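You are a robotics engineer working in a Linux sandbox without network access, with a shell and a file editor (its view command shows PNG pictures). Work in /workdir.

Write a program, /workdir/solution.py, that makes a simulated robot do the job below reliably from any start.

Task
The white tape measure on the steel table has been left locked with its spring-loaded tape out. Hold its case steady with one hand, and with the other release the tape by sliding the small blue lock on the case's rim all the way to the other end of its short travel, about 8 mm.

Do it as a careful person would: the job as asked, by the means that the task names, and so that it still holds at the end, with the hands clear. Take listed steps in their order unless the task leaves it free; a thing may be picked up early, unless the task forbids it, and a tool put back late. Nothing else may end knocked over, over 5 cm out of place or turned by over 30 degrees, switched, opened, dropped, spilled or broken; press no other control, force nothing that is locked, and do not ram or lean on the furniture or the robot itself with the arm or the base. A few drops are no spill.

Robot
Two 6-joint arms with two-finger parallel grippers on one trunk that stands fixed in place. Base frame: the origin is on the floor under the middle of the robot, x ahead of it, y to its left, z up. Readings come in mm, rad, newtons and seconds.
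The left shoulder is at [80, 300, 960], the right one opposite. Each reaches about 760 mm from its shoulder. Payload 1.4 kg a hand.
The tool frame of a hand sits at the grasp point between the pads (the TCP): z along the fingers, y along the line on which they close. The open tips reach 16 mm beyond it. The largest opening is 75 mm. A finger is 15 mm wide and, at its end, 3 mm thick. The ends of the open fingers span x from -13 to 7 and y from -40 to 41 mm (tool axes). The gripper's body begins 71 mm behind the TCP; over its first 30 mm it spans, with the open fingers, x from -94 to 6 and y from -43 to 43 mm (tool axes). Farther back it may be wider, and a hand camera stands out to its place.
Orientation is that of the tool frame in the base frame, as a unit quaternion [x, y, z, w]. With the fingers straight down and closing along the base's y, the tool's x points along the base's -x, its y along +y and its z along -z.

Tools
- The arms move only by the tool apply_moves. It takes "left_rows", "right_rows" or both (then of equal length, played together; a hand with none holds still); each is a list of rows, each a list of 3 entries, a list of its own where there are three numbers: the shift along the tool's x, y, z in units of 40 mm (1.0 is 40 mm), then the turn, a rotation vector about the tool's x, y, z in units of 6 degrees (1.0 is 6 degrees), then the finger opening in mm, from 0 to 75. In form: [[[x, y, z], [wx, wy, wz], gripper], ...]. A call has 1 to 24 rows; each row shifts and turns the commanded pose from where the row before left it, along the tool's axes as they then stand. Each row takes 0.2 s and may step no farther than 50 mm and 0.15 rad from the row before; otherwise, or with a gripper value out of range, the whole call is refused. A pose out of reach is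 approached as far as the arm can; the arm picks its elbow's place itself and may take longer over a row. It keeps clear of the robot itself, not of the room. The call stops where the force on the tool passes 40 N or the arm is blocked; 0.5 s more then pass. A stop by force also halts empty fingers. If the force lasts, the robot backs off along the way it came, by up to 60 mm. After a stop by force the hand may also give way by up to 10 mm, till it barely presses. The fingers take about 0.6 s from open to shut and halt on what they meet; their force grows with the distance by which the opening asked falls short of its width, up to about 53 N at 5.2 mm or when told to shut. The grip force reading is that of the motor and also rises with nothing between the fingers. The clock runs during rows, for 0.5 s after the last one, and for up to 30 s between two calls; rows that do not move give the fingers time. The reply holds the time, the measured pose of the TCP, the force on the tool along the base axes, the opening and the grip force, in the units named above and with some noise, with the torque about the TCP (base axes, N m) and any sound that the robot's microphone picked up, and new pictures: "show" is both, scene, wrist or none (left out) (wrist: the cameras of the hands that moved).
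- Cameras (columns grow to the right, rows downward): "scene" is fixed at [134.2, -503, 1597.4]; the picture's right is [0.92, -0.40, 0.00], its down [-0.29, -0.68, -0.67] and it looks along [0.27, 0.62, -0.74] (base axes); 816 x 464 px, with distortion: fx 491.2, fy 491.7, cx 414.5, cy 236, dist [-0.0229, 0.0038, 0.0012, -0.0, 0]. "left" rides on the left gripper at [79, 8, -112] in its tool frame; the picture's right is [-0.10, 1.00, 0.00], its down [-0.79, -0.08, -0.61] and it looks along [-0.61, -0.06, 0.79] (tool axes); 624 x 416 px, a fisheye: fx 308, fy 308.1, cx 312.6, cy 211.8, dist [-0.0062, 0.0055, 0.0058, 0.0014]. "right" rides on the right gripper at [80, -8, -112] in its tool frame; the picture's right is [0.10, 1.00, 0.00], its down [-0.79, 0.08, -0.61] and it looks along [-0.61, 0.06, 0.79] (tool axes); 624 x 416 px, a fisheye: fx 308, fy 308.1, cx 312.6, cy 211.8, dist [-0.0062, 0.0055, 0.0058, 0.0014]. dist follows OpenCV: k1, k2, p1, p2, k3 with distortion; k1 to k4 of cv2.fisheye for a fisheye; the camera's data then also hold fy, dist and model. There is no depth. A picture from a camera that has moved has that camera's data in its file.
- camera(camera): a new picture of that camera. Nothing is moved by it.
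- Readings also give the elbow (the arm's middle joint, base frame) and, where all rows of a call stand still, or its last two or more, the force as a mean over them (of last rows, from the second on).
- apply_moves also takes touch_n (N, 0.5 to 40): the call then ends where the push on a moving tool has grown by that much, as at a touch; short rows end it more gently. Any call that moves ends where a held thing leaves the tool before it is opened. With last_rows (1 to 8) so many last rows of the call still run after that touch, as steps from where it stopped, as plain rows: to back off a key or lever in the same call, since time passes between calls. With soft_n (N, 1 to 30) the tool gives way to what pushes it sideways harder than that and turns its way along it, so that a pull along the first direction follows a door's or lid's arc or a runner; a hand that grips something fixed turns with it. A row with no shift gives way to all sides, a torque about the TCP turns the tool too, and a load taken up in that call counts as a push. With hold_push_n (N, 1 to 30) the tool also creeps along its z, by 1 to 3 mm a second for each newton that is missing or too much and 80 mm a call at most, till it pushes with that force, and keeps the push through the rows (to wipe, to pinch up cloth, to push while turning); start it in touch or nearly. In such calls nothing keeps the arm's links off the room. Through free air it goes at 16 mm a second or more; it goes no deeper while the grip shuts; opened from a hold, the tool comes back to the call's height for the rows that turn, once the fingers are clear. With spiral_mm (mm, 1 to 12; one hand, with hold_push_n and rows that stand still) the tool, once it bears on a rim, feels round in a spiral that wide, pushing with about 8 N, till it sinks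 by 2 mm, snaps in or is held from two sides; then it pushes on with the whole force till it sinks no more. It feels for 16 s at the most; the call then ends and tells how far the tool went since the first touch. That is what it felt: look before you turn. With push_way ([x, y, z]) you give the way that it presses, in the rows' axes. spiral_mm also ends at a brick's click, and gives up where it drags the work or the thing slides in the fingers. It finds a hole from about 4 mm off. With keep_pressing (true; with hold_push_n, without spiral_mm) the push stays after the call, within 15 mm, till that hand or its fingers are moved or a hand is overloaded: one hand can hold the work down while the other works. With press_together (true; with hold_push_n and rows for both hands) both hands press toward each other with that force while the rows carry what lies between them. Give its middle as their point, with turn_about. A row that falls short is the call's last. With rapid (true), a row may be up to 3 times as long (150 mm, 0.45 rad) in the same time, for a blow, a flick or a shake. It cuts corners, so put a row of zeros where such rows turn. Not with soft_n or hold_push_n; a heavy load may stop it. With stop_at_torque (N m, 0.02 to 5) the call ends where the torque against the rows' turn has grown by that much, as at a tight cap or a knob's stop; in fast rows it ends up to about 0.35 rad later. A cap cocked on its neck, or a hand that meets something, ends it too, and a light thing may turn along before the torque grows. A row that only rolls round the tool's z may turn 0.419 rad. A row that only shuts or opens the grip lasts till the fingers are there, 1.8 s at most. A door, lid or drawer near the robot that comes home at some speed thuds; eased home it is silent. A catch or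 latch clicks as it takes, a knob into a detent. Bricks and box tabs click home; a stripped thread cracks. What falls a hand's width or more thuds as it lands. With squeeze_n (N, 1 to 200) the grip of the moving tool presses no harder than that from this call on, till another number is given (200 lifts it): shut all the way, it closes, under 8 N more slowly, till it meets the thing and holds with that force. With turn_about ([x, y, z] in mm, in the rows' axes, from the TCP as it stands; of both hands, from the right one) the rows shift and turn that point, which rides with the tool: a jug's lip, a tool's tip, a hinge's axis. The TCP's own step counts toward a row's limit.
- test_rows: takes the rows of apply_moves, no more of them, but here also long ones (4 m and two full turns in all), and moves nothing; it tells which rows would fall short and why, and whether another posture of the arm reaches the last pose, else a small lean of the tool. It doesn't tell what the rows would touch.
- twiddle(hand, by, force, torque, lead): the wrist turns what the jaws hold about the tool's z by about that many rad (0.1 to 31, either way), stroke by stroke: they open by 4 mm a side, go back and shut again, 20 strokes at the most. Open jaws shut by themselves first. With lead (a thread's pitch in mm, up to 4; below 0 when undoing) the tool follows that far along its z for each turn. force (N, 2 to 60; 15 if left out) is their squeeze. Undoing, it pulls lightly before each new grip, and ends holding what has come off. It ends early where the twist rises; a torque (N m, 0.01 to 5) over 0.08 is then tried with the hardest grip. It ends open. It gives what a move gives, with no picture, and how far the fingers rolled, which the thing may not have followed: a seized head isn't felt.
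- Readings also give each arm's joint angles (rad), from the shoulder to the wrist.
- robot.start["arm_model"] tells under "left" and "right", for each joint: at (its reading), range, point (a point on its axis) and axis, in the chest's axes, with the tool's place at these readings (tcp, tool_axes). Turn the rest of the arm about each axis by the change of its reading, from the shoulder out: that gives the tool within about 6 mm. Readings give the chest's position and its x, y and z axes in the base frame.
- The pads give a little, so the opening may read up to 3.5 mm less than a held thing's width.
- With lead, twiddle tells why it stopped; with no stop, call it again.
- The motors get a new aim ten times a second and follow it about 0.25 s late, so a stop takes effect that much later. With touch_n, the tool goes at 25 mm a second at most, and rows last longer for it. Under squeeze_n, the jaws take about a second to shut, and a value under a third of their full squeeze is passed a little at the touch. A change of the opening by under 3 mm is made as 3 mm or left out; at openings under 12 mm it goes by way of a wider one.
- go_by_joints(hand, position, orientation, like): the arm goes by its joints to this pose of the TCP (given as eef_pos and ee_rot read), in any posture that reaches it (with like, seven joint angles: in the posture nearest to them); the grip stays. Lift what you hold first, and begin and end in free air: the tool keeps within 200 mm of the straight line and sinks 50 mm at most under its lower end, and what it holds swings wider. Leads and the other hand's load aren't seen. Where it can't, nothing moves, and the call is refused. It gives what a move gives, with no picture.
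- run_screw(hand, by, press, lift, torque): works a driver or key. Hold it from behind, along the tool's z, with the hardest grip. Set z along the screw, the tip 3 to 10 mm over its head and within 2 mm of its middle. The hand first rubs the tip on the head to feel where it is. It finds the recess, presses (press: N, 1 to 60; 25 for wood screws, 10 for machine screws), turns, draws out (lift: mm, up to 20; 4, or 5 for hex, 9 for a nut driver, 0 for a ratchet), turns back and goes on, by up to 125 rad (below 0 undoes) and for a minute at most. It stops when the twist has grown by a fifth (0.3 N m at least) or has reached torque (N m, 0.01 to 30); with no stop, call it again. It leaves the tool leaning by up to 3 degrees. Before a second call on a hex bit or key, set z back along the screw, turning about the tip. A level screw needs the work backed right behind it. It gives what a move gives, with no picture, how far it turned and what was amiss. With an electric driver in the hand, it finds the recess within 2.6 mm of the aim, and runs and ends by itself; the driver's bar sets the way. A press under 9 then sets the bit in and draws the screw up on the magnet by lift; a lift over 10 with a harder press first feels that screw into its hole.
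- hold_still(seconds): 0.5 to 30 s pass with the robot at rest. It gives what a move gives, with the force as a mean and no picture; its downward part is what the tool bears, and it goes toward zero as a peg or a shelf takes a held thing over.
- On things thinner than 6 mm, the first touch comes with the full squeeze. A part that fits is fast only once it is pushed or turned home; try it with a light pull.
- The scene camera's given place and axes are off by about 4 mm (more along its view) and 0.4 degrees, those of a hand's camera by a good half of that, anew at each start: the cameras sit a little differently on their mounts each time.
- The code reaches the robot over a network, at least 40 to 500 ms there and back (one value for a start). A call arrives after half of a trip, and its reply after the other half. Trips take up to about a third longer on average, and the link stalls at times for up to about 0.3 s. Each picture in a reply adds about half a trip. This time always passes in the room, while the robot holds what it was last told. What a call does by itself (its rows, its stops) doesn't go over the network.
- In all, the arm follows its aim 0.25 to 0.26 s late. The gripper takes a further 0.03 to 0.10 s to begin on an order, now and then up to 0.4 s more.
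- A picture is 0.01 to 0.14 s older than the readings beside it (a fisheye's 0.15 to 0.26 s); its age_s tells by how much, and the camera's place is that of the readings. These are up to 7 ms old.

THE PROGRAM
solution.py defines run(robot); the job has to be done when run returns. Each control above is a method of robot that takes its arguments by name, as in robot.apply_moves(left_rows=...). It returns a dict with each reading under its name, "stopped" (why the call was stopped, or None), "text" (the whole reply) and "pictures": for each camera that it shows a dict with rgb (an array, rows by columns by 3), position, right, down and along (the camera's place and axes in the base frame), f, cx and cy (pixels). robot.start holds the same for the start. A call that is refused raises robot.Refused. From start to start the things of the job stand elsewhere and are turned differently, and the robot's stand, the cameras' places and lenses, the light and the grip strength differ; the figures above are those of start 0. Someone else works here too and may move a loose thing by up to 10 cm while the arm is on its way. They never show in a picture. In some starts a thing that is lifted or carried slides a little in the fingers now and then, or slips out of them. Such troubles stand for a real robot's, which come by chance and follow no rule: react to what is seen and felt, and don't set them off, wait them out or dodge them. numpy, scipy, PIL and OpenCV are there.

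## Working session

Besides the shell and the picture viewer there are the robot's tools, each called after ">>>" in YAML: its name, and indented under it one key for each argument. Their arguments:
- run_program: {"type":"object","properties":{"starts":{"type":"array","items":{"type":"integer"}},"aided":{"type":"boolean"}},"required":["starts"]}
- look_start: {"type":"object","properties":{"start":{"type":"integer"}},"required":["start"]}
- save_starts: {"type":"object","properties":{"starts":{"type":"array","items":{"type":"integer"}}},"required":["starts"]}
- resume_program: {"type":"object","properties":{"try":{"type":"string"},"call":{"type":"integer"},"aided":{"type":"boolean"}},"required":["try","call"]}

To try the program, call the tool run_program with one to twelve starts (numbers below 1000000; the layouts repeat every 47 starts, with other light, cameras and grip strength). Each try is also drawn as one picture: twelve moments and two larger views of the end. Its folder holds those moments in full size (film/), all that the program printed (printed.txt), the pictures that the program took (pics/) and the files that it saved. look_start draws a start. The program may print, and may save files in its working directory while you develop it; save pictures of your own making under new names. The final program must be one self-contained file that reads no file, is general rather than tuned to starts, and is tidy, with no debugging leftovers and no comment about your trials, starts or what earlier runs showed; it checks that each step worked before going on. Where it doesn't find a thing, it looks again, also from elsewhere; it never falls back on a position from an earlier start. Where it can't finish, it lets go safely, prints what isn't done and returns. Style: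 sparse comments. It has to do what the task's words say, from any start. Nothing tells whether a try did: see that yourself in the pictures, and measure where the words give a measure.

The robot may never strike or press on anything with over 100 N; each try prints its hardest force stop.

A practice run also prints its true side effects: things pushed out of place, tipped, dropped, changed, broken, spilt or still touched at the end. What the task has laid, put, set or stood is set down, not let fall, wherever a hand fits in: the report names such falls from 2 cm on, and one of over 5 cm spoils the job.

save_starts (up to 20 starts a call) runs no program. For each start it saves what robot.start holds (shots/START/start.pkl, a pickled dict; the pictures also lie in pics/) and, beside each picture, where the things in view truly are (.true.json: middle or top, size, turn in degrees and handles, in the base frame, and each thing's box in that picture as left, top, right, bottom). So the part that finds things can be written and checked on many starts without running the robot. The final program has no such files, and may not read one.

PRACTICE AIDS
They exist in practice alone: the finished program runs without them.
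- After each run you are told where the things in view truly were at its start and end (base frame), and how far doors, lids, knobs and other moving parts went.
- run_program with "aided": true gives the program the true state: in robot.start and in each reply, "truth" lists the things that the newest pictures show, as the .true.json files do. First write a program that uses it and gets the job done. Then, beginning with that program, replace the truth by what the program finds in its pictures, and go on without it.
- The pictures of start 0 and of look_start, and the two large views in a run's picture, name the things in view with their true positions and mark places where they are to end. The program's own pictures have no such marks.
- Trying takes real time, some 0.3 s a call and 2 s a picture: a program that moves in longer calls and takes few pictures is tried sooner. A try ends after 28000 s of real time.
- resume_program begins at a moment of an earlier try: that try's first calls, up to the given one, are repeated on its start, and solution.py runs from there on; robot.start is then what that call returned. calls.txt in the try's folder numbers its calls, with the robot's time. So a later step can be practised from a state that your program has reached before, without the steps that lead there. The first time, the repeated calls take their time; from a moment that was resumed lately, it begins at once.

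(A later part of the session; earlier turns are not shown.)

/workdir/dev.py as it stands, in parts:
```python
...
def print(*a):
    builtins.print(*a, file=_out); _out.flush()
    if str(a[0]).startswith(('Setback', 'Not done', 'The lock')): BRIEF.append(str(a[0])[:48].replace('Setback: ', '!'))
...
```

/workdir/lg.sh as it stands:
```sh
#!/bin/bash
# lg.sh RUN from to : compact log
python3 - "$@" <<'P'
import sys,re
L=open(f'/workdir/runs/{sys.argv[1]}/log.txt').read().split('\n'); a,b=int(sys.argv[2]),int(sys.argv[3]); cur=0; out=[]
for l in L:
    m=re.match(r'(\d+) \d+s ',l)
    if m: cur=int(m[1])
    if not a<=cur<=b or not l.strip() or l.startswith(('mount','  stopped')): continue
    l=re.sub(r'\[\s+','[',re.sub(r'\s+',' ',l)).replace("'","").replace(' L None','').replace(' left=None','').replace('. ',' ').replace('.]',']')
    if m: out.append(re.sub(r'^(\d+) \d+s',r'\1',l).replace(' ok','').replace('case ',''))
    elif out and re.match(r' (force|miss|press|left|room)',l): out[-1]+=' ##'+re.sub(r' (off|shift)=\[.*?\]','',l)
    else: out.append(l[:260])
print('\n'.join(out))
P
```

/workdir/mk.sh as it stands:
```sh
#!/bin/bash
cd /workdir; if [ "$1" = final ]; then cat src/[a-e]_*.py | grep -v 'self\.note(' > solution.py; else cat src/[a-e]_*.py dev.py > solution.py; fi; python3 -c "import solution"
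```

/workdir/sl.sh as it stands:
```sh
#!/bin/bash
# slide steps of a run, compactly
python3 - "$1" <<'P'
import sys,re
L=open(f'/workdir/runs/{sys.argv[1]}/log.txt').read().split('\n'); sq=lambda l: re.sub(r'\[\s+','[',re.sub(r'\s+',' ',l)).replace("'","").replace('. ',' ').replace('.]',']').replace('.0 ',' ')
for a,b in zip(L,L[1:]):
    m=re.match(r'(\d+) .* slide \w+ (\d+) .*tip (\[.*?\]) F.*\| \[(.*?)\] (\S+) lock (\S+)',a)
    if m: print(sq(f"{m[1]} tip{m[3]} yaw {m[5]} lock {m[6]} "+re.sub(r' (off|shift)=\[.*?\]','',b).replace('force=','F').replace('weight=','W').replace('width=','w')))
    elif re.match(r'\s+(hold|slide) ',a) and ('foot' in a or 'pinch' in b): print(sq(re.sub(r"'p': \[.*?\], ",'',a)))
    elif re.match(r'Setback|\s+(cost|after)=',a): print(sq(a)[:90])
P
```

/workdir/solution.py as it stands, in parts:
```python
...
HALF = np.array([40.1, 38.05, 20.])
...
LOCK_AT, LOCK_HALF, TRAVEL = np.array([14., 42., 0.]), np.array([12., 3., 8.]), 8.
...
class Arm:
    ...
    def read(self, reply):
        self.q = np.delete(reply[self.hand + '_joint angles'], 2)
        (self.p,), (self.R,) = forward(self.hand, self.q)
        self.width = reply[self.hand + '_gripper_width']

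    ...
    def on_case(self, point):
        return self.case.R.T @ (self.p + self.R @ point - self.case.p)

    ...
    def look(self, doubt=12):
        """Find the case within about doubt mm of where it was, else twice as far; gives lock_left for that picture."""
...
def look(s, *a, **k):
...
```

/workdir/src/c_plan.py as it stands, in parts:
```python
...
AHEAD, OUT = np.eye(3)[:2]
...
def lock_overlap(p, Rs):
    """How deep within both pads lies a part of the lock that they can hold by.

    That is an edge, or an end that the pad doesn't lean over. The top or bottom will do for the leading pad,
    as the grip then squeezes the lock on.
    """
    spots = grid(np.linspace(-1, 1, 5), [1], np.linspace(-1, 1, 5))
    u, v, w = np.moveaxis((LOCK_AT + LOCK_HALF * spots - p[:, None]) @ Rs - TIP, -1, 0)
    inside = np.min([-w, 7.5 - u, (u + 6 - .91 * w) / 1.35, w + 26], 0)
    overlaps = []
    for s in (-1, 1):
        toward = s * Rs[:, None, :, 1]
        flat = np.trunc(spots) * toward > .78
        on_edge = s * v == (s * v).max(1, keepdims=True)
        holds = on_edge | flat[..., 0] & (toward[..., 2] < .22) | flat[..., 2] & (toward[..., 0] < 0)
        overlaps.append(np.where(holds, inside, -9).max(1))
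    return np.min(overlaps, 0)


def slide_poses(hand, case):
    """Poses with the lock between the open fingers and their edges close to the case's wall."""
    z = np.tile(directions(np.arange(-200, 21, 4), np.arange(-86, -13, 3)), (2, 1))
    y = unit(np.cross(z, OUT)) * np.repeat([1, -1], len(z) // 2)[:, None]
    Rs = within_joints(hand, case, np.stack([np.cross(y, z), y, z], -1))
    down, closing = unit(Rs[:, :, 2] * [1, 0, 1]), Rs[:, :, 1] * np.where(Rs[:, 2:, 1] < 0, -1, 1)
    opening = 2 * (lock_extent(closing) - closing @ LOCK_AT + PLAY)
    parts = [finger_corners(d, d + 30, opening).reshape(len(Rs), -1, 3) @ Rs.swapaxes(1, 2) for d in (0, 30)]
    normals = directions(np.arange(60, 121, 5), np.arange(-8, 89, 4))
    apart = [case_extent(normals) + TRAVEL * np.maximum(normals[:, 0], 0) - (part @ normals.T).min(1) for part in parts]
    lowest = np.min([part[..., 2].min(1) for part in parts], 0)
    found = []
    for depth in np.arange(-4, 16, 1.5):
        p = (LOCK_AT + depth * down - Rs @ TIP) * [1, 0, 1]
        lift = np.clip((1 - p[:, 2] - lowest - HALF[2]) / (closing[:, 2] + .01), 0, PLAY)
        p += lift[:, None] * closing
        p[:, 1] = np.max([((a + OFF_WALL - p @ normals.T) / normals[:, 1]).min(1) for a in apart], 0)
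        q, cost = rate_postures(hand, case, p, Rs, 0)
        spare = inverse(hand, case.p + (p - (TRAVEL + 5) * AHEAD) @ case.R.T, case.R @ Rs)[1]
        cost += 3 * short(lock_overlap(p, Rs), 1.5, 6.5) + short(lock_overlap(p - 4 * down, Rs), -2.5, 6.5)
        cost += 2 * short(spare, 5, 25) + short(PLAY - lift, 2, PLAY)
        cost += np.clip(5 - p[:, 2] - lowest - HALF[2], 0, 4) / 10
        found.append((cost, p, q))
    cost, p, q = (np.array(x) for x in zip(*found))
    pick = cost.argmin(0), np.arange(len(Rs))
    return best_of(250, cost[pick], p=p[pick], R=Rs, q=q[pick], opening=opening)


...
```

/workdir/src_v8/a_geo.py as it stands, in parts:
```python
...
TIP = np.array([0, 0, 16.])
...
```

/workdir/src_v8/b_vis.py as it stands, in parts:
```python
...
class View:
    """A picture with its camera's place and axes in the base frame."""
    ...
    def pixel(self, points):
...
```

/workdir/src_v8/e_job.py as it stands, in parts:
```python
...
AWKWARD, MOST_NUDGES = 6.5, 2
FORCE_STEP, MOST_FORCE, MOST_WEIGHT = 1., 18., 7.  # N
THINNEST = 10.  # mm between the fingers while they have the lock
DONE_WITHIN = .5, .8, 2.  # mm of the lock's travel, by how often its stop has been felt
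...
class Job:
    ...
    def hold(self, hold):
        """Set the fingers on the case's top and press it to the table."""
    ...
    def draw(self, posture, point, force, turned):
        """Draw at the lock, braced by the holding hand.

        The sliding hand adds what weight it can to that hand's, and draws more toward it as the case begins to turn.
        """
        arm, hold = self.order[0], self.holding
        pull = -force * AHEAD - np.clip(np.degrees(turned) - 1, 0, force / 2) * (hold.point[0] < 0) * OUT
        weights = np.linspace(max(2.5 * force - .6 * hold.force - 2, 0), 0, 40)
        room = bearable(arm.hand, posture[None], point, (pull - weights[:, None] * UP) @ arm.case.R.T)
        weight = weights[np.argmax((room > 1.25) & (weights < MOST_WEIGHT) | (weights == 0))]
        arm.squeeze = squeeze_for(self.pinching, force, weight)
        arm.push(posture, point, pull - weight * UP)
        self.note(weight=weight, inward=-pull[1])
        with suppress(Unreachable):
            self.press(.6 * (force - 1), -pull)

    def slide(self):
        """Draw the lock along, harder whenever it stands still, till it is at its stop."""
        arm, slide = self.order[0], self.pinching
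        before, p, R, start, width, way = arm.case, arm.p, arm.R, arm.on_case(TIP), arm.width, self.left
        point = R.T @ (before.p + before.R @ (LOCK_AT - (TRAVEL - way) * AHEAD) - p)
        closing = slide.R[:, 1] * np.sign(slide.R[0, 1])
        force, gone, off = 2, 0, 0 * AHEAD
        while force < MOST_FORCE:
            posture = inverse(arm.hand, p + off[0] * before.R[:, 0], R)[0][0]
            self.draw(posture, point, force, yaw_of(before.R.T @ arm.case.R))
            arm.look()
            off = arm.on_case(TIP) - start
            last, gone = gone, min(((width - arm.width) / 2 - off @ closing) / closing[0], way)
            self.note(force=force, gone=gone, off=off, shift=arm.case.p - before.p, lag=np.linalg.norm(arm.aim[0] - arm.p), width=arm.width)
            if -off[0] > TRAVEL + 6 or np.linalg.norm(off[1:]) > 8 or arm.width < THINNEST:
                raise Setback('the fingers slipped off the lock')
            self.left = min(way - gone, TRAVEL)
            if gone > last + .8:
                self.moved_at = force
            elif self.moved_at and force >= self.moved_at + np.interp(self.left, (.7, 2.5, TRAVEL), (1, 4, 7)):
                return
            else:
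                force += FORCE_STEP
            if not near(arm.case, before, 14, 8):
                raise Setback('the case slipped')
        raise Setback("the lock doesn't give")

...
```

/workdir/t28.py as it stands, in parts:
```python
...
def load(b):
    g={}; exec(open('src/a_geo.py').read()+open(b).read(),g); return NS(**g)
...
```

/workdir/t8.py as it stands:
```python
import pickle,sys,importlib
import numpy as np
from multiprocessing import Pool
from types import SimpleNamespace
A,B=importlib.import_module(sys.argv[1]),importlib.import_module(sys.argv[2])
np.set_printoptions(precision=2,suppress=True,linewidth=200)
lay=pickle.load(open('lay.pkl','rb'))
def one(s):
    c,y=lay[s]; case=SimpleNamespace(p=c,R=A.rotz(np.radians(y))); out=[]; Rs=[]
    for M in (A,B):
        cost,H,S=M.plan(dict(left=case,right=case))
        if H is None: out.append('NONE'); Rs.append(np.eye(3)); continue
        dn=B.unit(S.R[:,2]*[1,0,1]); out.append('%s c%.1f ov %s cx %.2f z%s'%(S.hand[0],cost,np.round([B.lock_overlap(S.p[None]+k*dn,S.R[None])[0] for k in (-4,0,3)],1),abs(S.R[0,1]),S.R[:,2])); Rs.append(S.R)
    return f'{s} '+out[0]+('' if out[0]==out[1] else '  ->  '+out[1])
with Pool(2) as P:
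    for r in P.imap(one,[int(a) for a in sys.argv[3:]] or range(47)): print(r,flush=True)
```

```bash
cd /workdir; for r in 035_start255 035_start253; do grep -n -B2 -A2 "held thing" runs/$r/log.txt | cut -c1-210 | tail -7; python3 - $r <<'EOF'
import pickle,sys,numpy as np
np.set_printoptions(precision=1,suppress=True)
for p in pickle.load(open(f'runs/{sys.argv[1]}/pushes.pkl','rb'))[-9:]: print(p['ok'],p['hand'],p['force'],'lag0 %.0f lag %.0f'%(p['lag0'],p['lag']),'F',p['F'])
EOF
done; grep -l "held thing" runs/0[23]*/log.txt; diff <(grep -A14 "def withdraw" src_v5/e_job.py) <(grep -A14 "def withdraw" src/e_job.py)
```

```text
52-30 117s l slide ok 61 24 case [606.6 146.5 888.9] 96.8 tilt [-0.3  2.3] tip [ 5.3 43.5 -1.6] F [ 7. -2.  6.] L 0.0 | [609.0, 156.0] 100.0 lock -0.0
53-       force=9.0 gone=8.0 off=[-8.5 -0.8 -0.2] shift=[-3.2 -8.6 -1. ] lag=53.9 width=24.9 weight=6.7 inward=0.0
54:  stopped: stopped in row 3 (left hand): the held thing left the tool; the commanded pose is now the measured one
55:  > stopped in row 3 (left hand): the held thing left the tool; the commanded pose is now the measured one
56-31 156s l see_lock ok 147 59 case [608.3 142.1 895. ] 106.1 tilt [-1.4  2.9] tip [51.8 65.  74.5] F [ 1.  5. -1.] L 0.25 | [610.0, 151.0] 109.0 lock 0.0
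57-The lock is at the other end of its travel.
True left [-8.  -0.  -6.7] lag0 51 lag 51 F [-2.7  8.8  4.6]
True right [ 2.3  0.  -7. ] lag0 71 lag 71 F [2.9 0.  6.5]
True left [-9.  -0.  -6.7] lag0 54 lag 54 F [4.1 7.1 6.3]
True right [ 2.3  0.  -7. ] lag0 71 lag 71 F [ 2.8 -0.6  7.2]
False right [ 0.  0. -7.] lag0 73 lag 79 F [-0.6 -0.9  0.2]
True left [0. 0. 0.] lag0 0 lag 0 F [-1.3  0.2  0. ]
True right [ 0.  0. -7.] lag0 73 lag 67 F [4.1 2.4 6.6]
True left [0. 0. 0.] lag0 0 lag 1 F [1.1 0.  0.1]
True right [0. 0. 0.] lag0 3 lag 2 F [-5.  -3.7 -0.5]
158-85 536s r slide ok 56 23 case [545.3 167.2 881.7] 143.9 tilt [ 3.3 -1.9] tip [ 4.8 46.2 -3. ] F [ 9.  3. -0.] L -0.5 | [535.0, 179.0] 149.0 lock -0.0
159-       force=10.0 gone=4.8 off=[-5.1 -0.1 -0.3] shift=[ 7.7 -5.7  0.3] lag=70.8 width=25.2 weight=0.0 inward=0.0
160:  stopped: stopped in row 3 (right hand): the held thing left the tool; the commanded pose is now the measured one
161:  > stopped in row 3 (right hand): the held thing left the tool; the commanded pose is now the measured one
162-86 580s l see_lock ok 159 54 case [541.1 174.8 885.8] 153.3 tilt [-0.4 -0.9] tip [54.3 44.2 62.2] F [ 5. -0. -1.] L 0.0 | [540.0, 180.0] 156.0 lock 0.0
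163-The lock is at the other end of its travel.
True right [-9.  -0.  -3.5] lag0 67 lag 67 F [-10.    0.8   1.5]
True left [  4.8   0.  -19.8] lag0 92 lag 92 F [ 2.  -2.6 17.3]
True right [-10.  -0.  -0.] lag0 71 lag 71 F [-12.6  -1.4  -0.4]
True left [  5.4   0.  -19.8] lag0 92 lag 92 F [ 3.3 -2.5 16.4]
False left [  0.    0.  -19.8] lag0 91 lag 103 F [-1.4 -0.9  0.5]
True right [0. 0. 0.] lag0 2 lag 5 F [-11.2 -10.5  -2.7]
True left [  0.    0.  -19.8] lag0 91 lag 85 F [ 2.8 -0.8 19.8]
True right [0. 0. 0.] lag0 1 lag 4 F [-3.3 -2.2 -0.6]
True left [0. 0. 0.] lag0 1 lag 5 F [ 1.  -0.2  2.5]
runs/022_start46/log.txt
runs/025_start47/log.txt
runs/025_start53/log.txt
runs/028_start93/log.txt
runs/030_start100/log.txt
runs/032_start241/log.txt
runs/035_start253/log.txt
runs/035_start255/log.txt
1,8c1,9
<     def withdraw(self, hold, down, slide):
<         arm = self.order[0]
<         with suppress(Setback):
<             self.press(hold, down)
<         arm.squeeze = SQUEEZE
<         arm.push(arm.q, TIP, 0 * UP)
<         arm.grip(slide.opening + 2)
<         p, along = arm.on_case(0 * TIP), slide.R[:, 2]
---
>     def withdraw(self):
>         """Take the load off the lock, open the fingers and draw them back while the case is still held."""
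>         arm, slide = self.order[0], self.pinching
>         for step in (self.press, arm.relax, self.press, lambda: arm.grip(slide.opening + 2)):
>             with suppress(*self.troubles):
>                 step()
>         if arm.width < slide.opening - PLAY:
>             arm.grip(slide.opening + 2)
>         p = arm.on_case(0 * TIP)
10,11c11
<             arm.move(arm.posture(p - back * along + out * OUT, slide.R), step=15.)
<         self.note(left=str(arm.look()))
---
>             arm.move(arm.posture(p - back * slide.R[:, 2] + out * OUT, slide.R), step=15.)
14,15c14,15
<         for arm in self.order:
<             if arm.down:
---
>         if self.pinching:
>             with suppress(*self.troubles):
```

```bash
cd /workdir; python3 - <<'EOF'
def rep(f, a, b):
    s=open(f).read()
    assert s.count(a)==1, (f,a,s.count(a))
    open(f,'w').write(s.replace(a,b))
E='src/e_job.py'
rep(E,"for step in (self.press, arm.relax, self.press, lambda","for step in (arm.relax, self.press, lambda")
rep(E,"""        weights = np.linspace(max(2.5 * force - .6 * hold.force - 2, 0), 0, 40)
""","""        weights = np.linspace(np.clip(2.5 * force - .6 * hold.force - 2, 0, max(7, 1.2 * force)), 0, 40)
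""")
rep(E,"(room > 1.25) & (weights < MOST_WEIGHT) | (weights == 0)","(room > 1.25) | (weights == 0)")
rep(E,"FORCE_STEP, MOST_FORCE, MOST_WEIGHT = 1., 18., 7.  # N","FORCE_STEP, MOST_FORCE = 1., 18.  # N")
EOF
./mk.sh; grep -n "MOST_WEIGHT" solution.py
```

```text
(no output)
```

>>> run_program:
  starts: [253,255,241,100,159,187,140,183]
  aided: true

```text
start 253: the program ran to its end; ended at 285 s after 230 calls; force stops 0; side effects: none; picture: runs/036_start253/film.png
truly, at the start (base frame, mm): second tape measure middle [564.0, 228.0, 885.0], turned 127.0 degrees; second tape lock slider middle [522.0, 214.0, 885.0], slid to 8.0 (shut 0.0, open 8.0); second tape hook middle [523.0, 338.0, 885.0], slid to 90.5 (shut 0.0, open 275.0); second fourth tape length middle [561.0, 285.0, 885.0], slid to 35.5 (shut 0.0, open 220.0)
truly, at the end (base frame, mm): second tape measure middle [538.0, 211.0, 885.0], turned 122.0 degrees; second tape lock slider middle [500.0, 194.0, 885.0], slid to 0.0 (shut 0.0, open 8.0); second tape hook middle [555.0, 249.0, 885.0], slid to -0.0 (shut 0.0, open 275.0)
truly, parts that move: second tape lock slider slides from 0 (shut) to 8 (open) mm: 8 at the start, -0 to 8 on the way, 0 at the end; second tape hook slides from 0 (shut) to 275 (open) mm: 90.5 at the start, -0 to 90.5 on the way, -0 at the end; second fourth tape length slides from 0 (shut) to 220 (open) mm: 35.5 at the start, -0 to 35.5 on the way, -0 at the end
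NUDGE N6 looks 28 miss [-0.7, -0.8, -1.4] w26/26: 10>2.2 10>4.2 10>6.2 10>6.2 11>6.3 12>6.7 L=0.25 The lock is at the other end of its travel.

start 255: the program ran to its end; ended at 153 s after 158 calls; force stops 0; side effects: none; picture: runs/036_start255/film.png
truly, at the start (base frame, mm): second tape measure middle [609.0, 156.0, 885.0], turned 99.0 degrees; second tape lock slider middle [565.0, 163.0, 885.0], slid to 8.0 (shut 0.0, open 8.0); second tape hook middle [625.0, 273.0, 885.0], slid to 90.5 (shut 0.0, open 275.0); second fourth tape length middle [633.0, 207.0, 885.0], slid to 35.5 (shut 0.0, open 220.0)
truly, at the end (base frame, mm): second tape measure middle [608.0, 152.0, 885.0], turned 110.0 degrees; second tape lock slider middle [567.0, 143.0, 885.0], slid to 0.0 (shut 0.0, open 8.0); second tape hook middle [633.0, 185.0, 885.0], slid to -0.0 (shut 0.0, open 275.0)
truly, parts that move: second tape lock slider slides from 0 (shut) to 8 (open) mm: 8 at the start, -0 to 8 on the way, 0 at the end; second tape hook slides from 0 (shut) to 275 (open) mm: 90.5 at the start, -0 to 90.5 on the way, -0 at the end; second fourth tape length slides from 0 (shut) to 220 (open) mm: 35.5 at the start, -0 to 35.5 on the way, -0 at the end
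N6 looks 19 miss [-0.9, -1.3, 1.5] w25/26: 8>4.1 8>7.3 8>7.3 9>7.2 STOP(the held thing l) !the left arm was held up: stopped in ro L=0.0 The lock is at the other end of its travel.

start 241: the program ran to its end; ended at 203 s after 171 calls; force stops 0; side effects: none; picture: runs/036_start241/film.png
truly, at the start (base frame, mm): second tape measure middle [627.0, -58.0, 885.0], turned 6.0 degrees; second tape lock slider middle [637.0, -15.0, 885.0], slid to 8.0 (shut 0.0, open 8.0); second fourth tape length middle [677.0, -85.0, 885.0], slid to 35.5 (shut 0.0, open 220.0); second tape hook middle [743.0, -81.0, 885.0], slid to 90.5 (shut 0.0, open 275.0)
truly, at the end (base frame, mm): second tape measure middle [626.0, -57.0, 885.0], turned 7.0 degrees; second tape lock slider middle [627.0, -15.0, 885.0], slid to 0.0 (shut 0.0, open 8.0); second tape hook middle [653.0, -89.0, 885.0], slid to -0.0 (shut 0.0, open 275.0)
truly, parts that move: second tape lock slider slides from 0 (shut) to 8 (open) mm: 8 at the start, -0 to 8 on the way, 0 at the end; second fourth tape length slides from 0 (shut) to 220 (open) mm: 35.5 at the start, -0 to 35.5 on the way, -0 at the end; second tape hook slides from 0 (shut) to 275 (open) mm: 90.5 at the start, -0 to 90.5 on the way, -0 at the end
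N9 looks 21 miss [0.8, -0.9, -1.6] w29/28: 7>3.4 7>3.6 8>6.1 8>8.0 8>8.0 9>8.0 L=0.0 The lock is at the other end of its travel.

start 100: the program ran to its end; ended at 315 s after 288 calls; force stops 0; side effects: none; picture: runs/036_start100/film.png
truly, at the start (base frame, mm): second tape measure middle [627.0, -58.0, 885.0], turned 6.0 degrees; second tape lock slider middle [637.0, -15.0, 885.0], slid to 8.0 (shut 0.0, open 8.0); second fourth tape length middle [677.0, -85.0, 885.0], slid to 35.5 (shut 0.0, open 220.0); second tape hook middle [743.0, -81.0, 885.0], slid to 90.5 (shut 0.0, open 275.0)
truly, at the end (base frame, mm): second tape measure middle [631.0, -62.0, 885.0], turned -1.0 degrees; second tape lock slider middle [637.0, -21.0, 885.0], slid to 0.0 (shut 0.0, open 8.0); second tape hook middle [652.0, -97.0, 885.0], slid to -0.0 (shut 0.0, open 275.0)
truly, parts that move: second tape lock slider slides from 0 (shut) to 8 (open) mm: 8 at the start, -0 to 8 on the way, 0 at the end; second fourth tape length slides from 0 (shut) to 220 (open) mm: 35.5 at the start, -0 to 35.5 on the way, -0 at the end; second tape hook slides from 0 (shut) to 275 (open) mm: 90.5 at the start, -0 to 90.5 on the way, -0 at the end
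N12 looks 20 miss [0.4, -0.0, 0.6] w27/28: STOP(the held thing l) !the right arm was held up: stopped in r L=7.75 N14 looks 40 miss [-0.3, 0.4, -1.1] w29/28: 7>1.3 8>1.5 9>3.6 9>5.4 9>7.6 9>7.8 10>7.8 L=-0.25 The lock is at the other end of its travel.

start 159: the program ran to its end; ended at 287 s after 223 calls; force stops 0; side effects: none; picture: runs/036_start159/film.png
truly, at the start (base frame, mm): second tape measure middle [564.0, 228.0, 885.0], turned 127.0 degrees; second tape lock slider middle [522.0, 214.0, 885.0], slid to 8.0 (shut 0.0, open 8.0); second tape hook middle [523.0, 338.0, 885.0], slid to 90.5 (shut 0.0, open 275.0); second fourth tape length middle [561.0, 285.0, 885.0], slid to 35.5 (shut 0.0, open 220.0)
truly, at the end (base frame, mm): second tape measure middle [539.0, 211.0, 885.0], turned 122.0 degrees; second tape lock slider middle [500.0, 194.0, 885.0], slid to 0.0 (shut 0.0, open 8.0); second tape hook middle [556.0, 248.0, 885.0], slid to -0.0 (shut 0.0, open 275.0)
truly, parts that move: second tape lock slider slides from 0 (shut) to 8 (open) mm: 8 at the start, -0 to 8 on the way, 0 at the end; second tape hook slides from 0 (shut) to 275 (open) mm: 90.5 at the start, -0 to 90.5 on the way, -0 at the end; second fourth tape length slides from 0 (shut) to 220 (open) mm: 35.5 at the start, -0 to 35.5 on the way, -0 at the end
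NUDGE N6 looks 29 miss [-0.5, -0.4, 0.1] w25/26: 8>1.3 8>3.4 8>5.5 8>7.4 8>7.5 9>7.5 L=-0.25 The lock is at the other end of its travel.

start 187: the program ran to its end; ended at 171 s after 164 calls; force stops 0; side effects: none; picture: runs/036_start187/film.png
truly, at the start (base frame, mm): second tape measure middle [651.0, -93.0, 885.0], turned 97.0 degrees; second tape lock slider middle [608.0, -84.0, 885.0], slid to 8.0 (shut 0.0, open 8.0); second fourth tape length middle [677.0, -43.0, 885.0], slid to 35.5 (shut 0.0, open 220.0); second tape hook middle [671.0, 23.0, 885.0], slid to 90.5 (shut 0.0, open 275.0)
truly, at the end (base frame, mm): second tape measure middle [651.0, -93.0, 885.0], turned 98.0 degrees; second tape lock slider middle [608.0, -93.0, 885.0], slid to 0.0 (shut 0.0, open 8.0); second tape hook middle [682.0, -66.0, 885.0], slid to -0.0 (shut 0.0, open 275.0)
truly, parts that move: second tape lock slider slides from 0 (shut) to 8 (open) mm: 8 at the start, -0 to 8 on the way, 0 at the end; second fourth tape length slides from 0 (shut) to 220 (open) mm: 35.5 at the start, -0 to 35.5 on the way, -0 at the end; second tape hook slides from 0 (shut) to 275 (open) mm: 90.5 at the start, -0 to 90.5 on the way, -0 at the end
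N12 looks 17 miss [-1.2, 0.7, -2.6] w21/23: 6>1.2 7>2.5 7>3.0 8>4.5 8>6.9 8>8.0 8>8.0 9>8.0 L=0.25 The lock is at the other end of its travel.

start 140: the program ran to its end; ended at 233 s after 164 calls; force stops 0; side effects: none; picture: runs/036_start140/film.png
truly, at the start (base frame, mm): second tape measure middle [651.0, -93.0, 885.0], turned 97.0 degrees; second tape lock slider middle [608.0, -84.0, 885.0], slid to 8.0 (shut 0.0, open 8.0); second fourth tape length middle [677.0, -43.0, 885.0], slid to 35.5 (shut 0.0, open 220.0); second tape hook middle [671.0, 23.0, 885.0], slid to 90.5 (shut 0.0, open 275.0)
truly, at the end (base frame, mm): second tape measure middle [650.0, -94.0, 885.0], turned 100.0 degrees; second tape lock slider middle [607.0, -96.0, 885.0], slid to 0.0 (shut 0.0, open 8.0); second tape hook middle [679.0, -66.0, 885.0], slid to -0.0 (shut 0.0, open 275.0)
truly, parts that move: second tape lock slider slides from 0 (shut) to 8 (open) mm: 8 at the start, -0 to 8 on the way, 0 at the end; second fourth tape length slides from 0 (shut) to 220 (open) mm: 35.5 at the start, -0 to 35.5 on the way, -0 at the end; second tape hook slides from 0 (shut) to 275 (open) mm: 90.5 at the start, -0 to 90.5 on the way, -0 at the end
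N9 looks 17 miss [0.9, 0.1, -2.3] w20/23: 5>1.1 6>2.0 6>2.6 7>4.5 7>6.5 7>7.7 7>8.0 8>7.3 9>7.4 L=0.0 The lock is at the other end of its travel.

start 183: the program ran to its end; ended at 303 s after 214 calls; force stops 0; side effects: none; picture: runs/036_start183/film.png
truly, at the start (base frame, mm): second tape measure middle [548.0, 169.0, 885.0], turned 136.0 degrees; second tape lock slider middle [509.0, 148.0, 885.0], slid to 8.0 (shut 0.0, open 8.0); second tape hook middle [491.0, 272.0, 885.0], slid to 90.5 (shut 0.0, open 275.0); second fourth tape length middle [537.0, 225.0, 885.0], slid to 35.5 (shut 0.0, open 220.0)
truly, at the end (base frame, mm): second tape measure middle [527.0, 145.0, 885.0], turned 145.0 degrees; second tape lock slider middle [498.0, 113.0, 885.0], slid to -0.0 (shut 0.0, open 8.0); second tape hook middle [528.0, 186.0, 885.0], slid to -0.0 (shut 0.0, open 275.0)
truly, parts that move: second tape lock slider slides from 0 (shut) to 8 (open) mm: 8 at the start, -0 to 8 on the way, -0 at the end; second tape hook slides from 0 (shut) to 275 (open) mm: 90.5 at the start, -0 to 90.5 on the way, -0 at the end; second fourth tape length slides from 0 (shut) to 220 (open) mm: 35.5 at the start, -0 to 35.5 on the way, -0 at the end
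NUDGE N17 looks 31 miss [-0.4, -1.2, 1.5] w23/24: 7>4.4 7>8.0 7>8.0 8>7.9 L=0.5 The lock is at the other end of its travel.
```

```bash
cd /workdir; ./sl.sh 036_start255; ./lg.sh 036_start255 16 40 | cut -c1-200| grep -E "pinch|stopped"; ./sl.sh 036_start100 | head -12;  ./lg.sh 036_start100 17 24 | cut -c1-200; for r in 036_start255 036_start100; do python3 - $r <<'EOF'
import pickle,sys,numpy as np
np.set_printoptions(precision=1,suppress=True)
P=pickle.load(open(f'runs/{sys.argv[1]}/pushes.pkl','rb')); i=[p['ok'] for p in P].index(False)
for p in P[i-3:i+2]: print(p['ok'],p['hand'],p['force'],'lag0 %.0f lag %.0f'%(p['lag0'],p['lag']),'F',p['F'])
EOF
done
```

```text
 cost=5.4
 cost=4.3
 hold right {cost: 2.92, q: [0.51, 1.1, 0.86, 0.14, 1.09, 1.15], foot: [7.5, -3.0, 16.0], point: [-20.0, 18.0, 20.0], opening: 0.0} z [0.67 -0.57 -0.48] x [0.6 0.8 -0.11]
19 tip[13.3 43.3 -0.5] yaw 99 lock 7.9 F2 gone=-0.6 lag=11.1 w24.8 W0 inward=0.0
20 tip[13.2 43.3 -0.5] yaw 99 lock 7.9 F3 gone=-0.6 lag=14.6 w24.8 W1.6 inward=0.0
21 tip[13.4 43.1 -0.6] yaw 99 lock 7.8 F4 gone=-0.8 lag=27.5 w24.8 W4.1 inward=0.0
22 tip[13 43.1 -0.6] yaw 99 lock 7.8 F5 gone=-0.4 lag=42.3 w24.8 W6.6 inward=0.0
23 tip[12.9 43.3 -0.5] yaw 99 lock 7.7 F6 gone=-0.2 lag=48.2 w24.8 W7.2 inward=0.0
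24 tip[12.1 43.2 -0.7] yaw 99 lock 7.3 F7 gone=0.5 lag=57.4 w24.8 W8.4 inward=0.0
25 tip[8.3 44.2 -1.5] yaw 100 lock 3 F8 gone=4.1 lag=62.8 w24.9 W9.6 inward=0.0
26 tip[5.1 44 -1.5] yaw 100 lock -0 F8 gone=7.3 lag=62.8 w24.9 W9.6 inward=0.0
27 tip[5.1 44 -1.5] yaw 100 lock -0 F8 gone=7.3 lag=63.2 w24.9 W9.6 inward=0.0
28 tip[5.2 44.1 -1.5] yaw 100 lock -0 F9 gone=7.2 lag=64.5 w24.9 W9.4 inward=0.0
Setback: the left arm was held up: stopped in row 2 (left hand): the held thing left the t
16 l pinch 92 34 [608.2 153.2 889.9] 95.9 tilt [-0.4 1.8] tip [17.8 60.4 12.6] F [2 5 -0] L 7.5 | [609.0, 156.0] 99.0 lock 8.0
17 l pinch 82 33 [608.1 154.6 889.1] 95.9 tilt [-0.4 1.9] tip [12.3 45.2 -1.6] F [1 4 1] L 7.5 | [609.0, 156.0] 99.0 lock 8.0
18 l pinch 71 28 [608.9 154.9 889.4] 95.9 tilt [-0.5 1.8] tip [12.7 43.6 -0.5] F [2 7 1] L 7.25 | [609.0, 156.0] 99.0 lock 8.0 ## miss=[-0.9 -1.3 1.5] width=24.8 expected=26.3
 > stopped in row 2 (left hand): the held thing left the tool; the commanded pose is now the measured one
Setback: the left arm was held up: stopped in row 2 (left hand): the held thing left the tool; the commanded pose is now the measured one.
 cost=5.0
 cost=3.5
 hold right {cost: 0.77, q: [0.29, 0.89, 0.96, 0.57, 1.16, 0.84], foot: [7.5, -3.0, 16.0], point: [-20.0, 18.0, 20.0], opening: 0.0} z [0.46 0.49 -0.73] x [-0.84 0.51 -0.18]
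Setback: the right arm was held up: stopped in row 1 (left hand): the held thing left the 
 cost=5.6
 cost=4.7
 hold right {cost: 1.88, q: [0.18, 0.95, 0.96, 0.59, 0.87, 1.04], foot: [-6.0, -3.0, 16.0], point: [-20.0, -6.0, 20.0], opening: 0.0} z [0.25 0.72 -0.65] x [-0.87 0.46 0.18]
40 tip[18.4 46.5 -5.5] yaw -3 lock 8 F2 gone=0 lag=9.6 w28.9 W0 inward=0.0
41 tip[18.3 46.5 -5.5] yaw -3 lock 8 F3 gone=0.1 lag=16 w28.9 W0 inward=0.0
42 tip[18.2 46.5 -5.4] yaw -2 lock 7.9 F4 gone=0.2 lag=22.3 w28.9 W0 inward=0.0
43 tip[18 46.5 -5.4] yaw -2 lock 7.7 F5 gone=0.3 lag=48.5 w28.9 W2.2 inward=0.0
44 tip[17.9 46.5 -5.5] yaw -2 lock 7.5 F6 gone=0.6 lag=53.1 w28.9 W2.2 inward=0.0
17 l pinch 77 28 [624.8 -56.3 883.2] 3.5 tilt [2.7 0.5] tip [12.7 45.4 -2.6] F [-7 4 0] L 7.75 | [627.0, -58.0] 6.0 lock 8.0
18 l pinch 78 29 [625.1 -55.8 883.5] 3.6 tilt [2.8 0.5] tip [13.8 45.9 -4.6] F [-4 2 0] L 7.75 | [627.0, -58.0] 6.0 lock 8.0
19 l pinch 75 28 [624.5 -55.8 883 ] 3.6 tilt [2.8 0.5] tip [16 45.3 -2.5] F [2 -0 2] L 8.75 | [627.0, -58.0] 6.0 lock 8.0 ## miss=[0.4 -0 0.6] width=27.4 expected=28.0
 > stopped in row 1 (left hand): the held thing left the tool; the commanded pose is now the measured one
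Setback: the right arm was held up: stopped in row 1 (left hand): the held thing left the tool; the commanded pose is now the measured one.
20 l see_lock 161 58 [623.3 -62.9 876.5] -5.0 tilt [2.5 0.2] tip [-47.4 122.3 118.4] F [-9 3 -4] L 7.75 | [631.0, -63.0] -3.0 lock 8.0
 cost=5.6
21 l first_look 159 59 [626.2 -61.4 872.5] -5.1 tilt [2.9 -0.6] tip [-60.4 14 125.8] F [-5 3 -2] L 9.25 | [631.0, -63.0] -3.0 lock 8.0
22 l first_look 157 60 [629.6 -58 879.5] -5.2 tilt [2.8 -0.1] tip [16.5 38.1 58.1] F [-6 3 -2] L 8.75 | [631.0, -63.0] -3.0 lock 8.0
23 r first_look 207 60 [638.1 -59.3 898.8] -4.1 tilt [-3.6 0.1] tip [-31.1 -85.7 108.1] F [5 1 2] | [631.0, -63.0] -3.0 lock 8.0
24 r first_look 163 56 [631.2 -52.4 900.7] -3.9 tilt [-3.4 -1.1] tip [-13.9 -8 81.2] F [-4 -2 -0] | [631.0, -63.0] -3.0 lock 8.0
 cost=4.7
 hold right {cost: 1.88, p: [-27.91, -13.21, 33.65], q: [0.18, 0.95, 0.96, 0.59, 0.87, 1.04], foot: [-6.0, -3.0, 16.0], point: [-20.0, -6.0, 20.0], opening: 0.0} z [0.25 0.72 -0.65] x [-0.87 0.46 0.18
 slide left {cost: 2.36, p: [9.29, 49.68, 7.89], q: [0.42, 1.08, 0.79, 0.62, 1.54, 1.84], opening: 37.94} z [0.6 -0.22 -0.77] x [-0.14 -0.98 0.17]
True right [ 2.1  0.  -6.5] lag0 69 lag 69 F [ 0.2 -0.9  5.9]
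True left [-9.  -0.  -9.4] lag0 64 lag 64 F [-0.1  7.5  8.2]
True right [ 2.1  0.  -6.5] lag0 69 lag 69 F [ 0.9 -2.   6.1]
False left [-10.   -0.   -8.6] lag0 63 lag 33 F [ 5.3 -0.3 -1.4]
True left [0. 0. 0.] lag0 1 lag 3 F [ 4.3 -0.3  0.7]
True right [  0.   0. -12.] lag0 91 lag 87 F [ 1.6 -0.2 10.2]
True right [  0.   0. -26.] lag0 92 lag 91 F [-3.5 -0.4  9.5]
True left [-2. -0. -0.] lag0 14 lag 14 F [ 9.3 -1.5  3.4]
False right [  0.6   0.  -12. ] lag0 90 lag 100 F [0.9 0.5 0.8]
True left [0. 0. 0.] lag0 2 lag 4 F [ 4.  -1.   1.2]
```

```bash
cd /workdir; cat > ov3.py <<'EOF'
import pickle,sys
from PIL import Image, ImageDraw
for f in ('a_geo','b_vis'): exec(open(f'src/{f}.py').read())
ids=[a.split(':') for a in sys.argv[1:]]; W=min(3,len(ids)); S=480
im=Image.new('RGB',(W*S,S*((len(ids)+W-1)//W)))
for k,(r,i) in enumerate(ids):
    e=pickle.load(open(f'runs/{r}/log.pkl','rb'))[int(i)]; v=View(e['lens']); v.eye,v.axes=e['eye'],e['axes']
    c=v.pixel(e['p']+e['R']@TIP); h=50
    rgb=(255*(e['lens']['rgb']/255.)**.55).astype(np.uint8)
    t=Image.fromarray(rgb).transform((S,S),Image.EXTENT,(c[0]-h+.5,c[1]-h+.5,c[0]+h+.5,c[1]+h+.5),Image.BICUBIC); d=ImageDraw.Draw(t)
    d.text((4,4),f"{r} {i} {e['hand']} {e['tag']}",fill=(255,0,0))
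    im.paste(t,(k%W*S,k//W*S))
im.save('view/sheet.png')
EOF
python3 ov3.py 036_start255:18 036_start255:24 036_start255:28 036_start100:18 036_start100:19 036_start253:38
```

```text
(no output)
```

View /workdir/view/sheet.png

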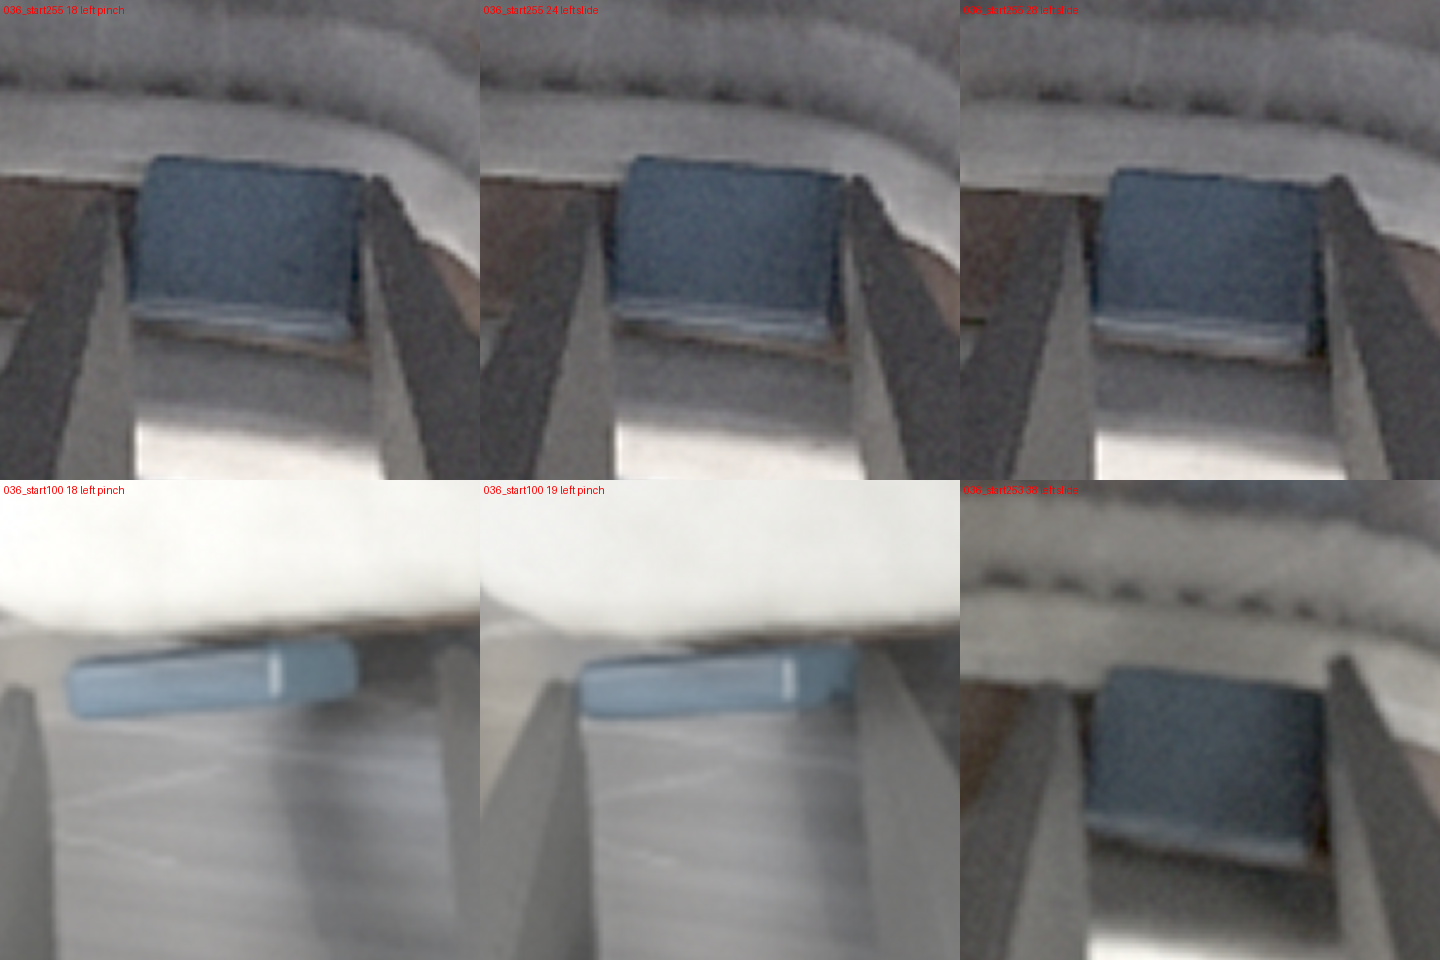

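```bash
cd /workdir; python3 - <<'EOF'
import glob,re,numpy as np
E=[];G=[];n=0;runs=0;with_L=0;ends=[]
for r in sorted(glob.glob('runs/02[7-9]_start*')+glob.glob('runs/03[0256]_start*')):
    try: L=open(r+'/log.txt').read().split('\n')
    except: continue
    seq=[]
    for a,b in zip(L,L[1:]):
        m=re.match(r'\d+ .* slide ok .* L (\S+) \|.* lock (\S+)',a); g=re.search(r'force=(\S+) gone=(\S+)',b)
        if m and g:
            if float(g[1])==2 and seq: ends.append((r,seq)); seq=[]
            seq.append((None if m[1]=='None' else float(m[1]),float(m[2]),float(g[2])))
    if seq: ends.append((r,seq))
for r,seq in ends:
    way=round(seq[0][1]); zero=0
    for l,t,g in seq:
        zero=min(zero,g)
        if t<3:
            G.append((way-g-t,way-min(g-zero,way)-t)); n+=1
            if l is not None: E.append((l-t,t,l,r[5:]))
e=np.array([x[0] for x in E]); G=np.array(G)
print(len(ends),n,len(E),'L err',np.percentile(e,[0,2,10,50,90,98,100]).round(2))
print('gone err',np.percentile(G[:,0],[0,2,10,50,90,98,100]).round(2),'rezeroed',np.percentile(G[:,1],[0,2,10,50,90,98,100]).round(2))
print([x[1:] for x in E if x[2]<=.5 and x[1]>.3])
print('early by gone',[(r[5:],t,g) for r,seq in ends for l,t,g in seq if t>.3 and g-min(0,min(s[2] for s in seq))>round(seq[0][1])-.3])
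EOF
```

```text
25 85 50 L err [-1.   -1.   -0.51  0.25  1.23  1.55  1.6 ]
gone err [-0.9  -0.63 -0.3   0.    0.76  1.8   2.  ] rezeroed [-0.9  -0.46 -0.2   0.    0.36  0.83  1.  ]
[(0.6, 0.0, '030_start94')]
early by gone [('030_start94', 0.6, 5.6)]
```

```bash
cd /workdir; python3 - <<'EOF'
def rep(f, a, b):
    s=open(f).read()
    assert s.count(a)==1, (f,a,s.count(a))
    open(f,'w').write(s.replace(a,b))
E='src/e_job.py'; C='src/c_plan.py'
rep(E,"""        force, gone, off = 2, 0, 0 * AHEAD
""","""        force, gone, zero, off = 2, 0, 0, 0 * AHEAD
""")
rep(E,"""            arm.look()
            off = arm.on_case(TIP) - start
            last, gone = gone, min(((width - arm.width) / 2 - off @ closing) / closing[0], way)
""","""            seen = arm.look()
            off = arm.on_case(TIP) - start
            drawn = ((width - arm.width) / 2 - off @ closing) / closing[0]
            zero = min(zero, drawn)
            last, gone = gone, min(drawn - zero, way)
""")
rep(E,"""            self.left = min(way - gone, TRAVEL)
            if gone > last + .8:
                self.moved_at = force
            elif self.moved_at and force >= self.moved_at + np.interp(self.left, (.7, 2.5, TRAVEL), (1, 4, 7)):
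                return
""","""            self.left = way - gone
            home = seen is not None and max(seen, self.left) <= DONE_WITHIN[0]
            extra = 0 if home else np.interp(self.left, (.7, 2.5, TRAVEL), (1, 4, 7))
            if gone > last + .8:
                self.moved_at = force
            elif self.moved_at and force >= self.moved_at + extra:
                return
""")
rep(C,"""        cost += np.clip(5 - p[:, 2] - lowest - HALF[2], 0, 4) / 10
""","""        cost += np.clip(5 - p[:, 2] - lowest - HALF[2], 0, 4) / 10 + 20 * np.maximum(skew - .12, 0)
""")
rep(C,"""    lowest = np.min([part[..., 2].min(1) for part in parts], 0)
""","""    lowest = np.min([part[..., 2].min(1) for part in parts], 0)
    skew = -Rs[:, 1, 2] * abs(Rs[:, 0, 2])  # fingers that lean both ways get only the lock's corners
""")
EOF
./mk.sh final; cp solution.py cand4.py; OMP_NUM_THREADS=1 python3 t8.py cand2 cand4 6 45 46 18 43 35 0 2 10
```

```text
6 l c4.4 ov [0.8 4.2 3.1] cx 0.89 z[ 0.4  -0.51 -0.77]  ->  l c6.0 ov [0.8 4.2 3.1] cx 0.89 z[ 0.4  -0.51 -0.77]
45 l c4.1 ov [2.1 4.7 3.8] cx 0.83 z[ 0.53 -0.28 -0.8 ]  ->  l c4.1 ov [1.8 4.9 4.3] cx 0.82 z[ 0.57 -0.21 -0.8 ]
46 l c6.5 ov [-0.1  3.2  3.6] cx 0.84 z[-0.44 -0.57 -0.69]  ->  r c7.4 ov [2.8 5.1 5.3] cx 0.98 z[ 0.16 -0.62 -0.77]
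18 l c10.0 ov [-0.8  2.5  3.1] cx 0.82 z[-0.48 -0.53 -0.69]  ->  l c11.4 ov [1.3 2.2 2.9] cx 0.95 z[-0.28 -0.48 -0.83]
43 l c4.4 ov [2.9 4.4 4.6] cx 0.97 z[ 0.2  -0.61 -0.77]
35 l c8.6 ov [-1.8  2.2  3.1] cx 0.62 z[ 0.79  0.05 -0.62]
0 l c3.9 ov [2.8 5.1 5.3] cx 0.98 z[-0.16 -0.62 -0.77]
2 l c5.8 ov [0.2 4.2 6.2] cx 0.73 z[ 0.68  0.   -0.73]
10 r c3.4 ov [2.4 5.7 5.4] cx 0.83 z[-0.55 -0.08 -0.83]
```

```bash
cd /workdir; python3 - <<'EOF'
def rep(f, a, b):
    s=open(f).read()
    assert s.count(a)==1, (f,a,s.count(a))
    open(f,'w').write(s.replace(a,b))
C='src/c_plan.py'
rep(C," + 20 * np.maximum(skew - .12, 0)","")
rep(C,"""    skew = -Rs[:, 1, 2] * abs(Rs[:, 0, 2])  # fingers that lean both ways get only the lock's corners
""","")
rep(C,"""        holds = on_edge | flat[..., 0] & (toward[..., 2] < .22) | flat[..., 2] & (toward[..., 0] < 0)
""","""        square = (toward[..., 2] < .22) & (toward[..., 2] * Rs[:, 1:2, 2] < .17)
        holds = on_edge | flat[..., 0] & square | flat[..., 2] & (toward[..., 0] < 0)
""")
rep(C,'''    That is an edge, or an end that the pad doesn't lean over. The top or bottom will do for the leading pad,
''','''    That is an edge, or an end that the pad meets squarely enough. The top or bottom will do for the leading pad,
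''')
EOF
./mk.sh final; cp solution.py cand4.py; sed -i "s/cx %.2f z%s'%(S.hand\[0\],/cx %.2f z%s p%s'%(S.hand[0],/; s/abs(S.R\[0,1\]),S.R\[:,2\]))/abs(S.R[0,1]),S.R[:,2],(S.p+S.R@B.TIP).round(1)))/" t8.py; OMP_NUM_THREADS=1 python3 t8.py cand2 cand4 | grep -e '->'
```

```text
6 l c4.4 ov [-2.   1.5  3.1] cx 0.89 z[ 0.4  -0.51 -0.77] p[15.6 45.3 -3.1]  ->  l c4.9 ov [0.6 4.2 3.3] cx 0.83 z[ 0.49 -0.47 -0.73] p[16.8 45.5 -4.2]
46 l c6.5 ov [-0.5  2.7  3.5] cx 0.84 z[-0.44 -0.57 -0.69] p[10.3 47.  -3.6]  ->  l c7.0 ov [-0.5  2.7  3.5] cx 0.84 z[-0.44 -0.57 -0.69] p[10.3 47.  -3.6]
```

```bash
cd /workdir; ./mk.sh
```

```text
(no output)
```

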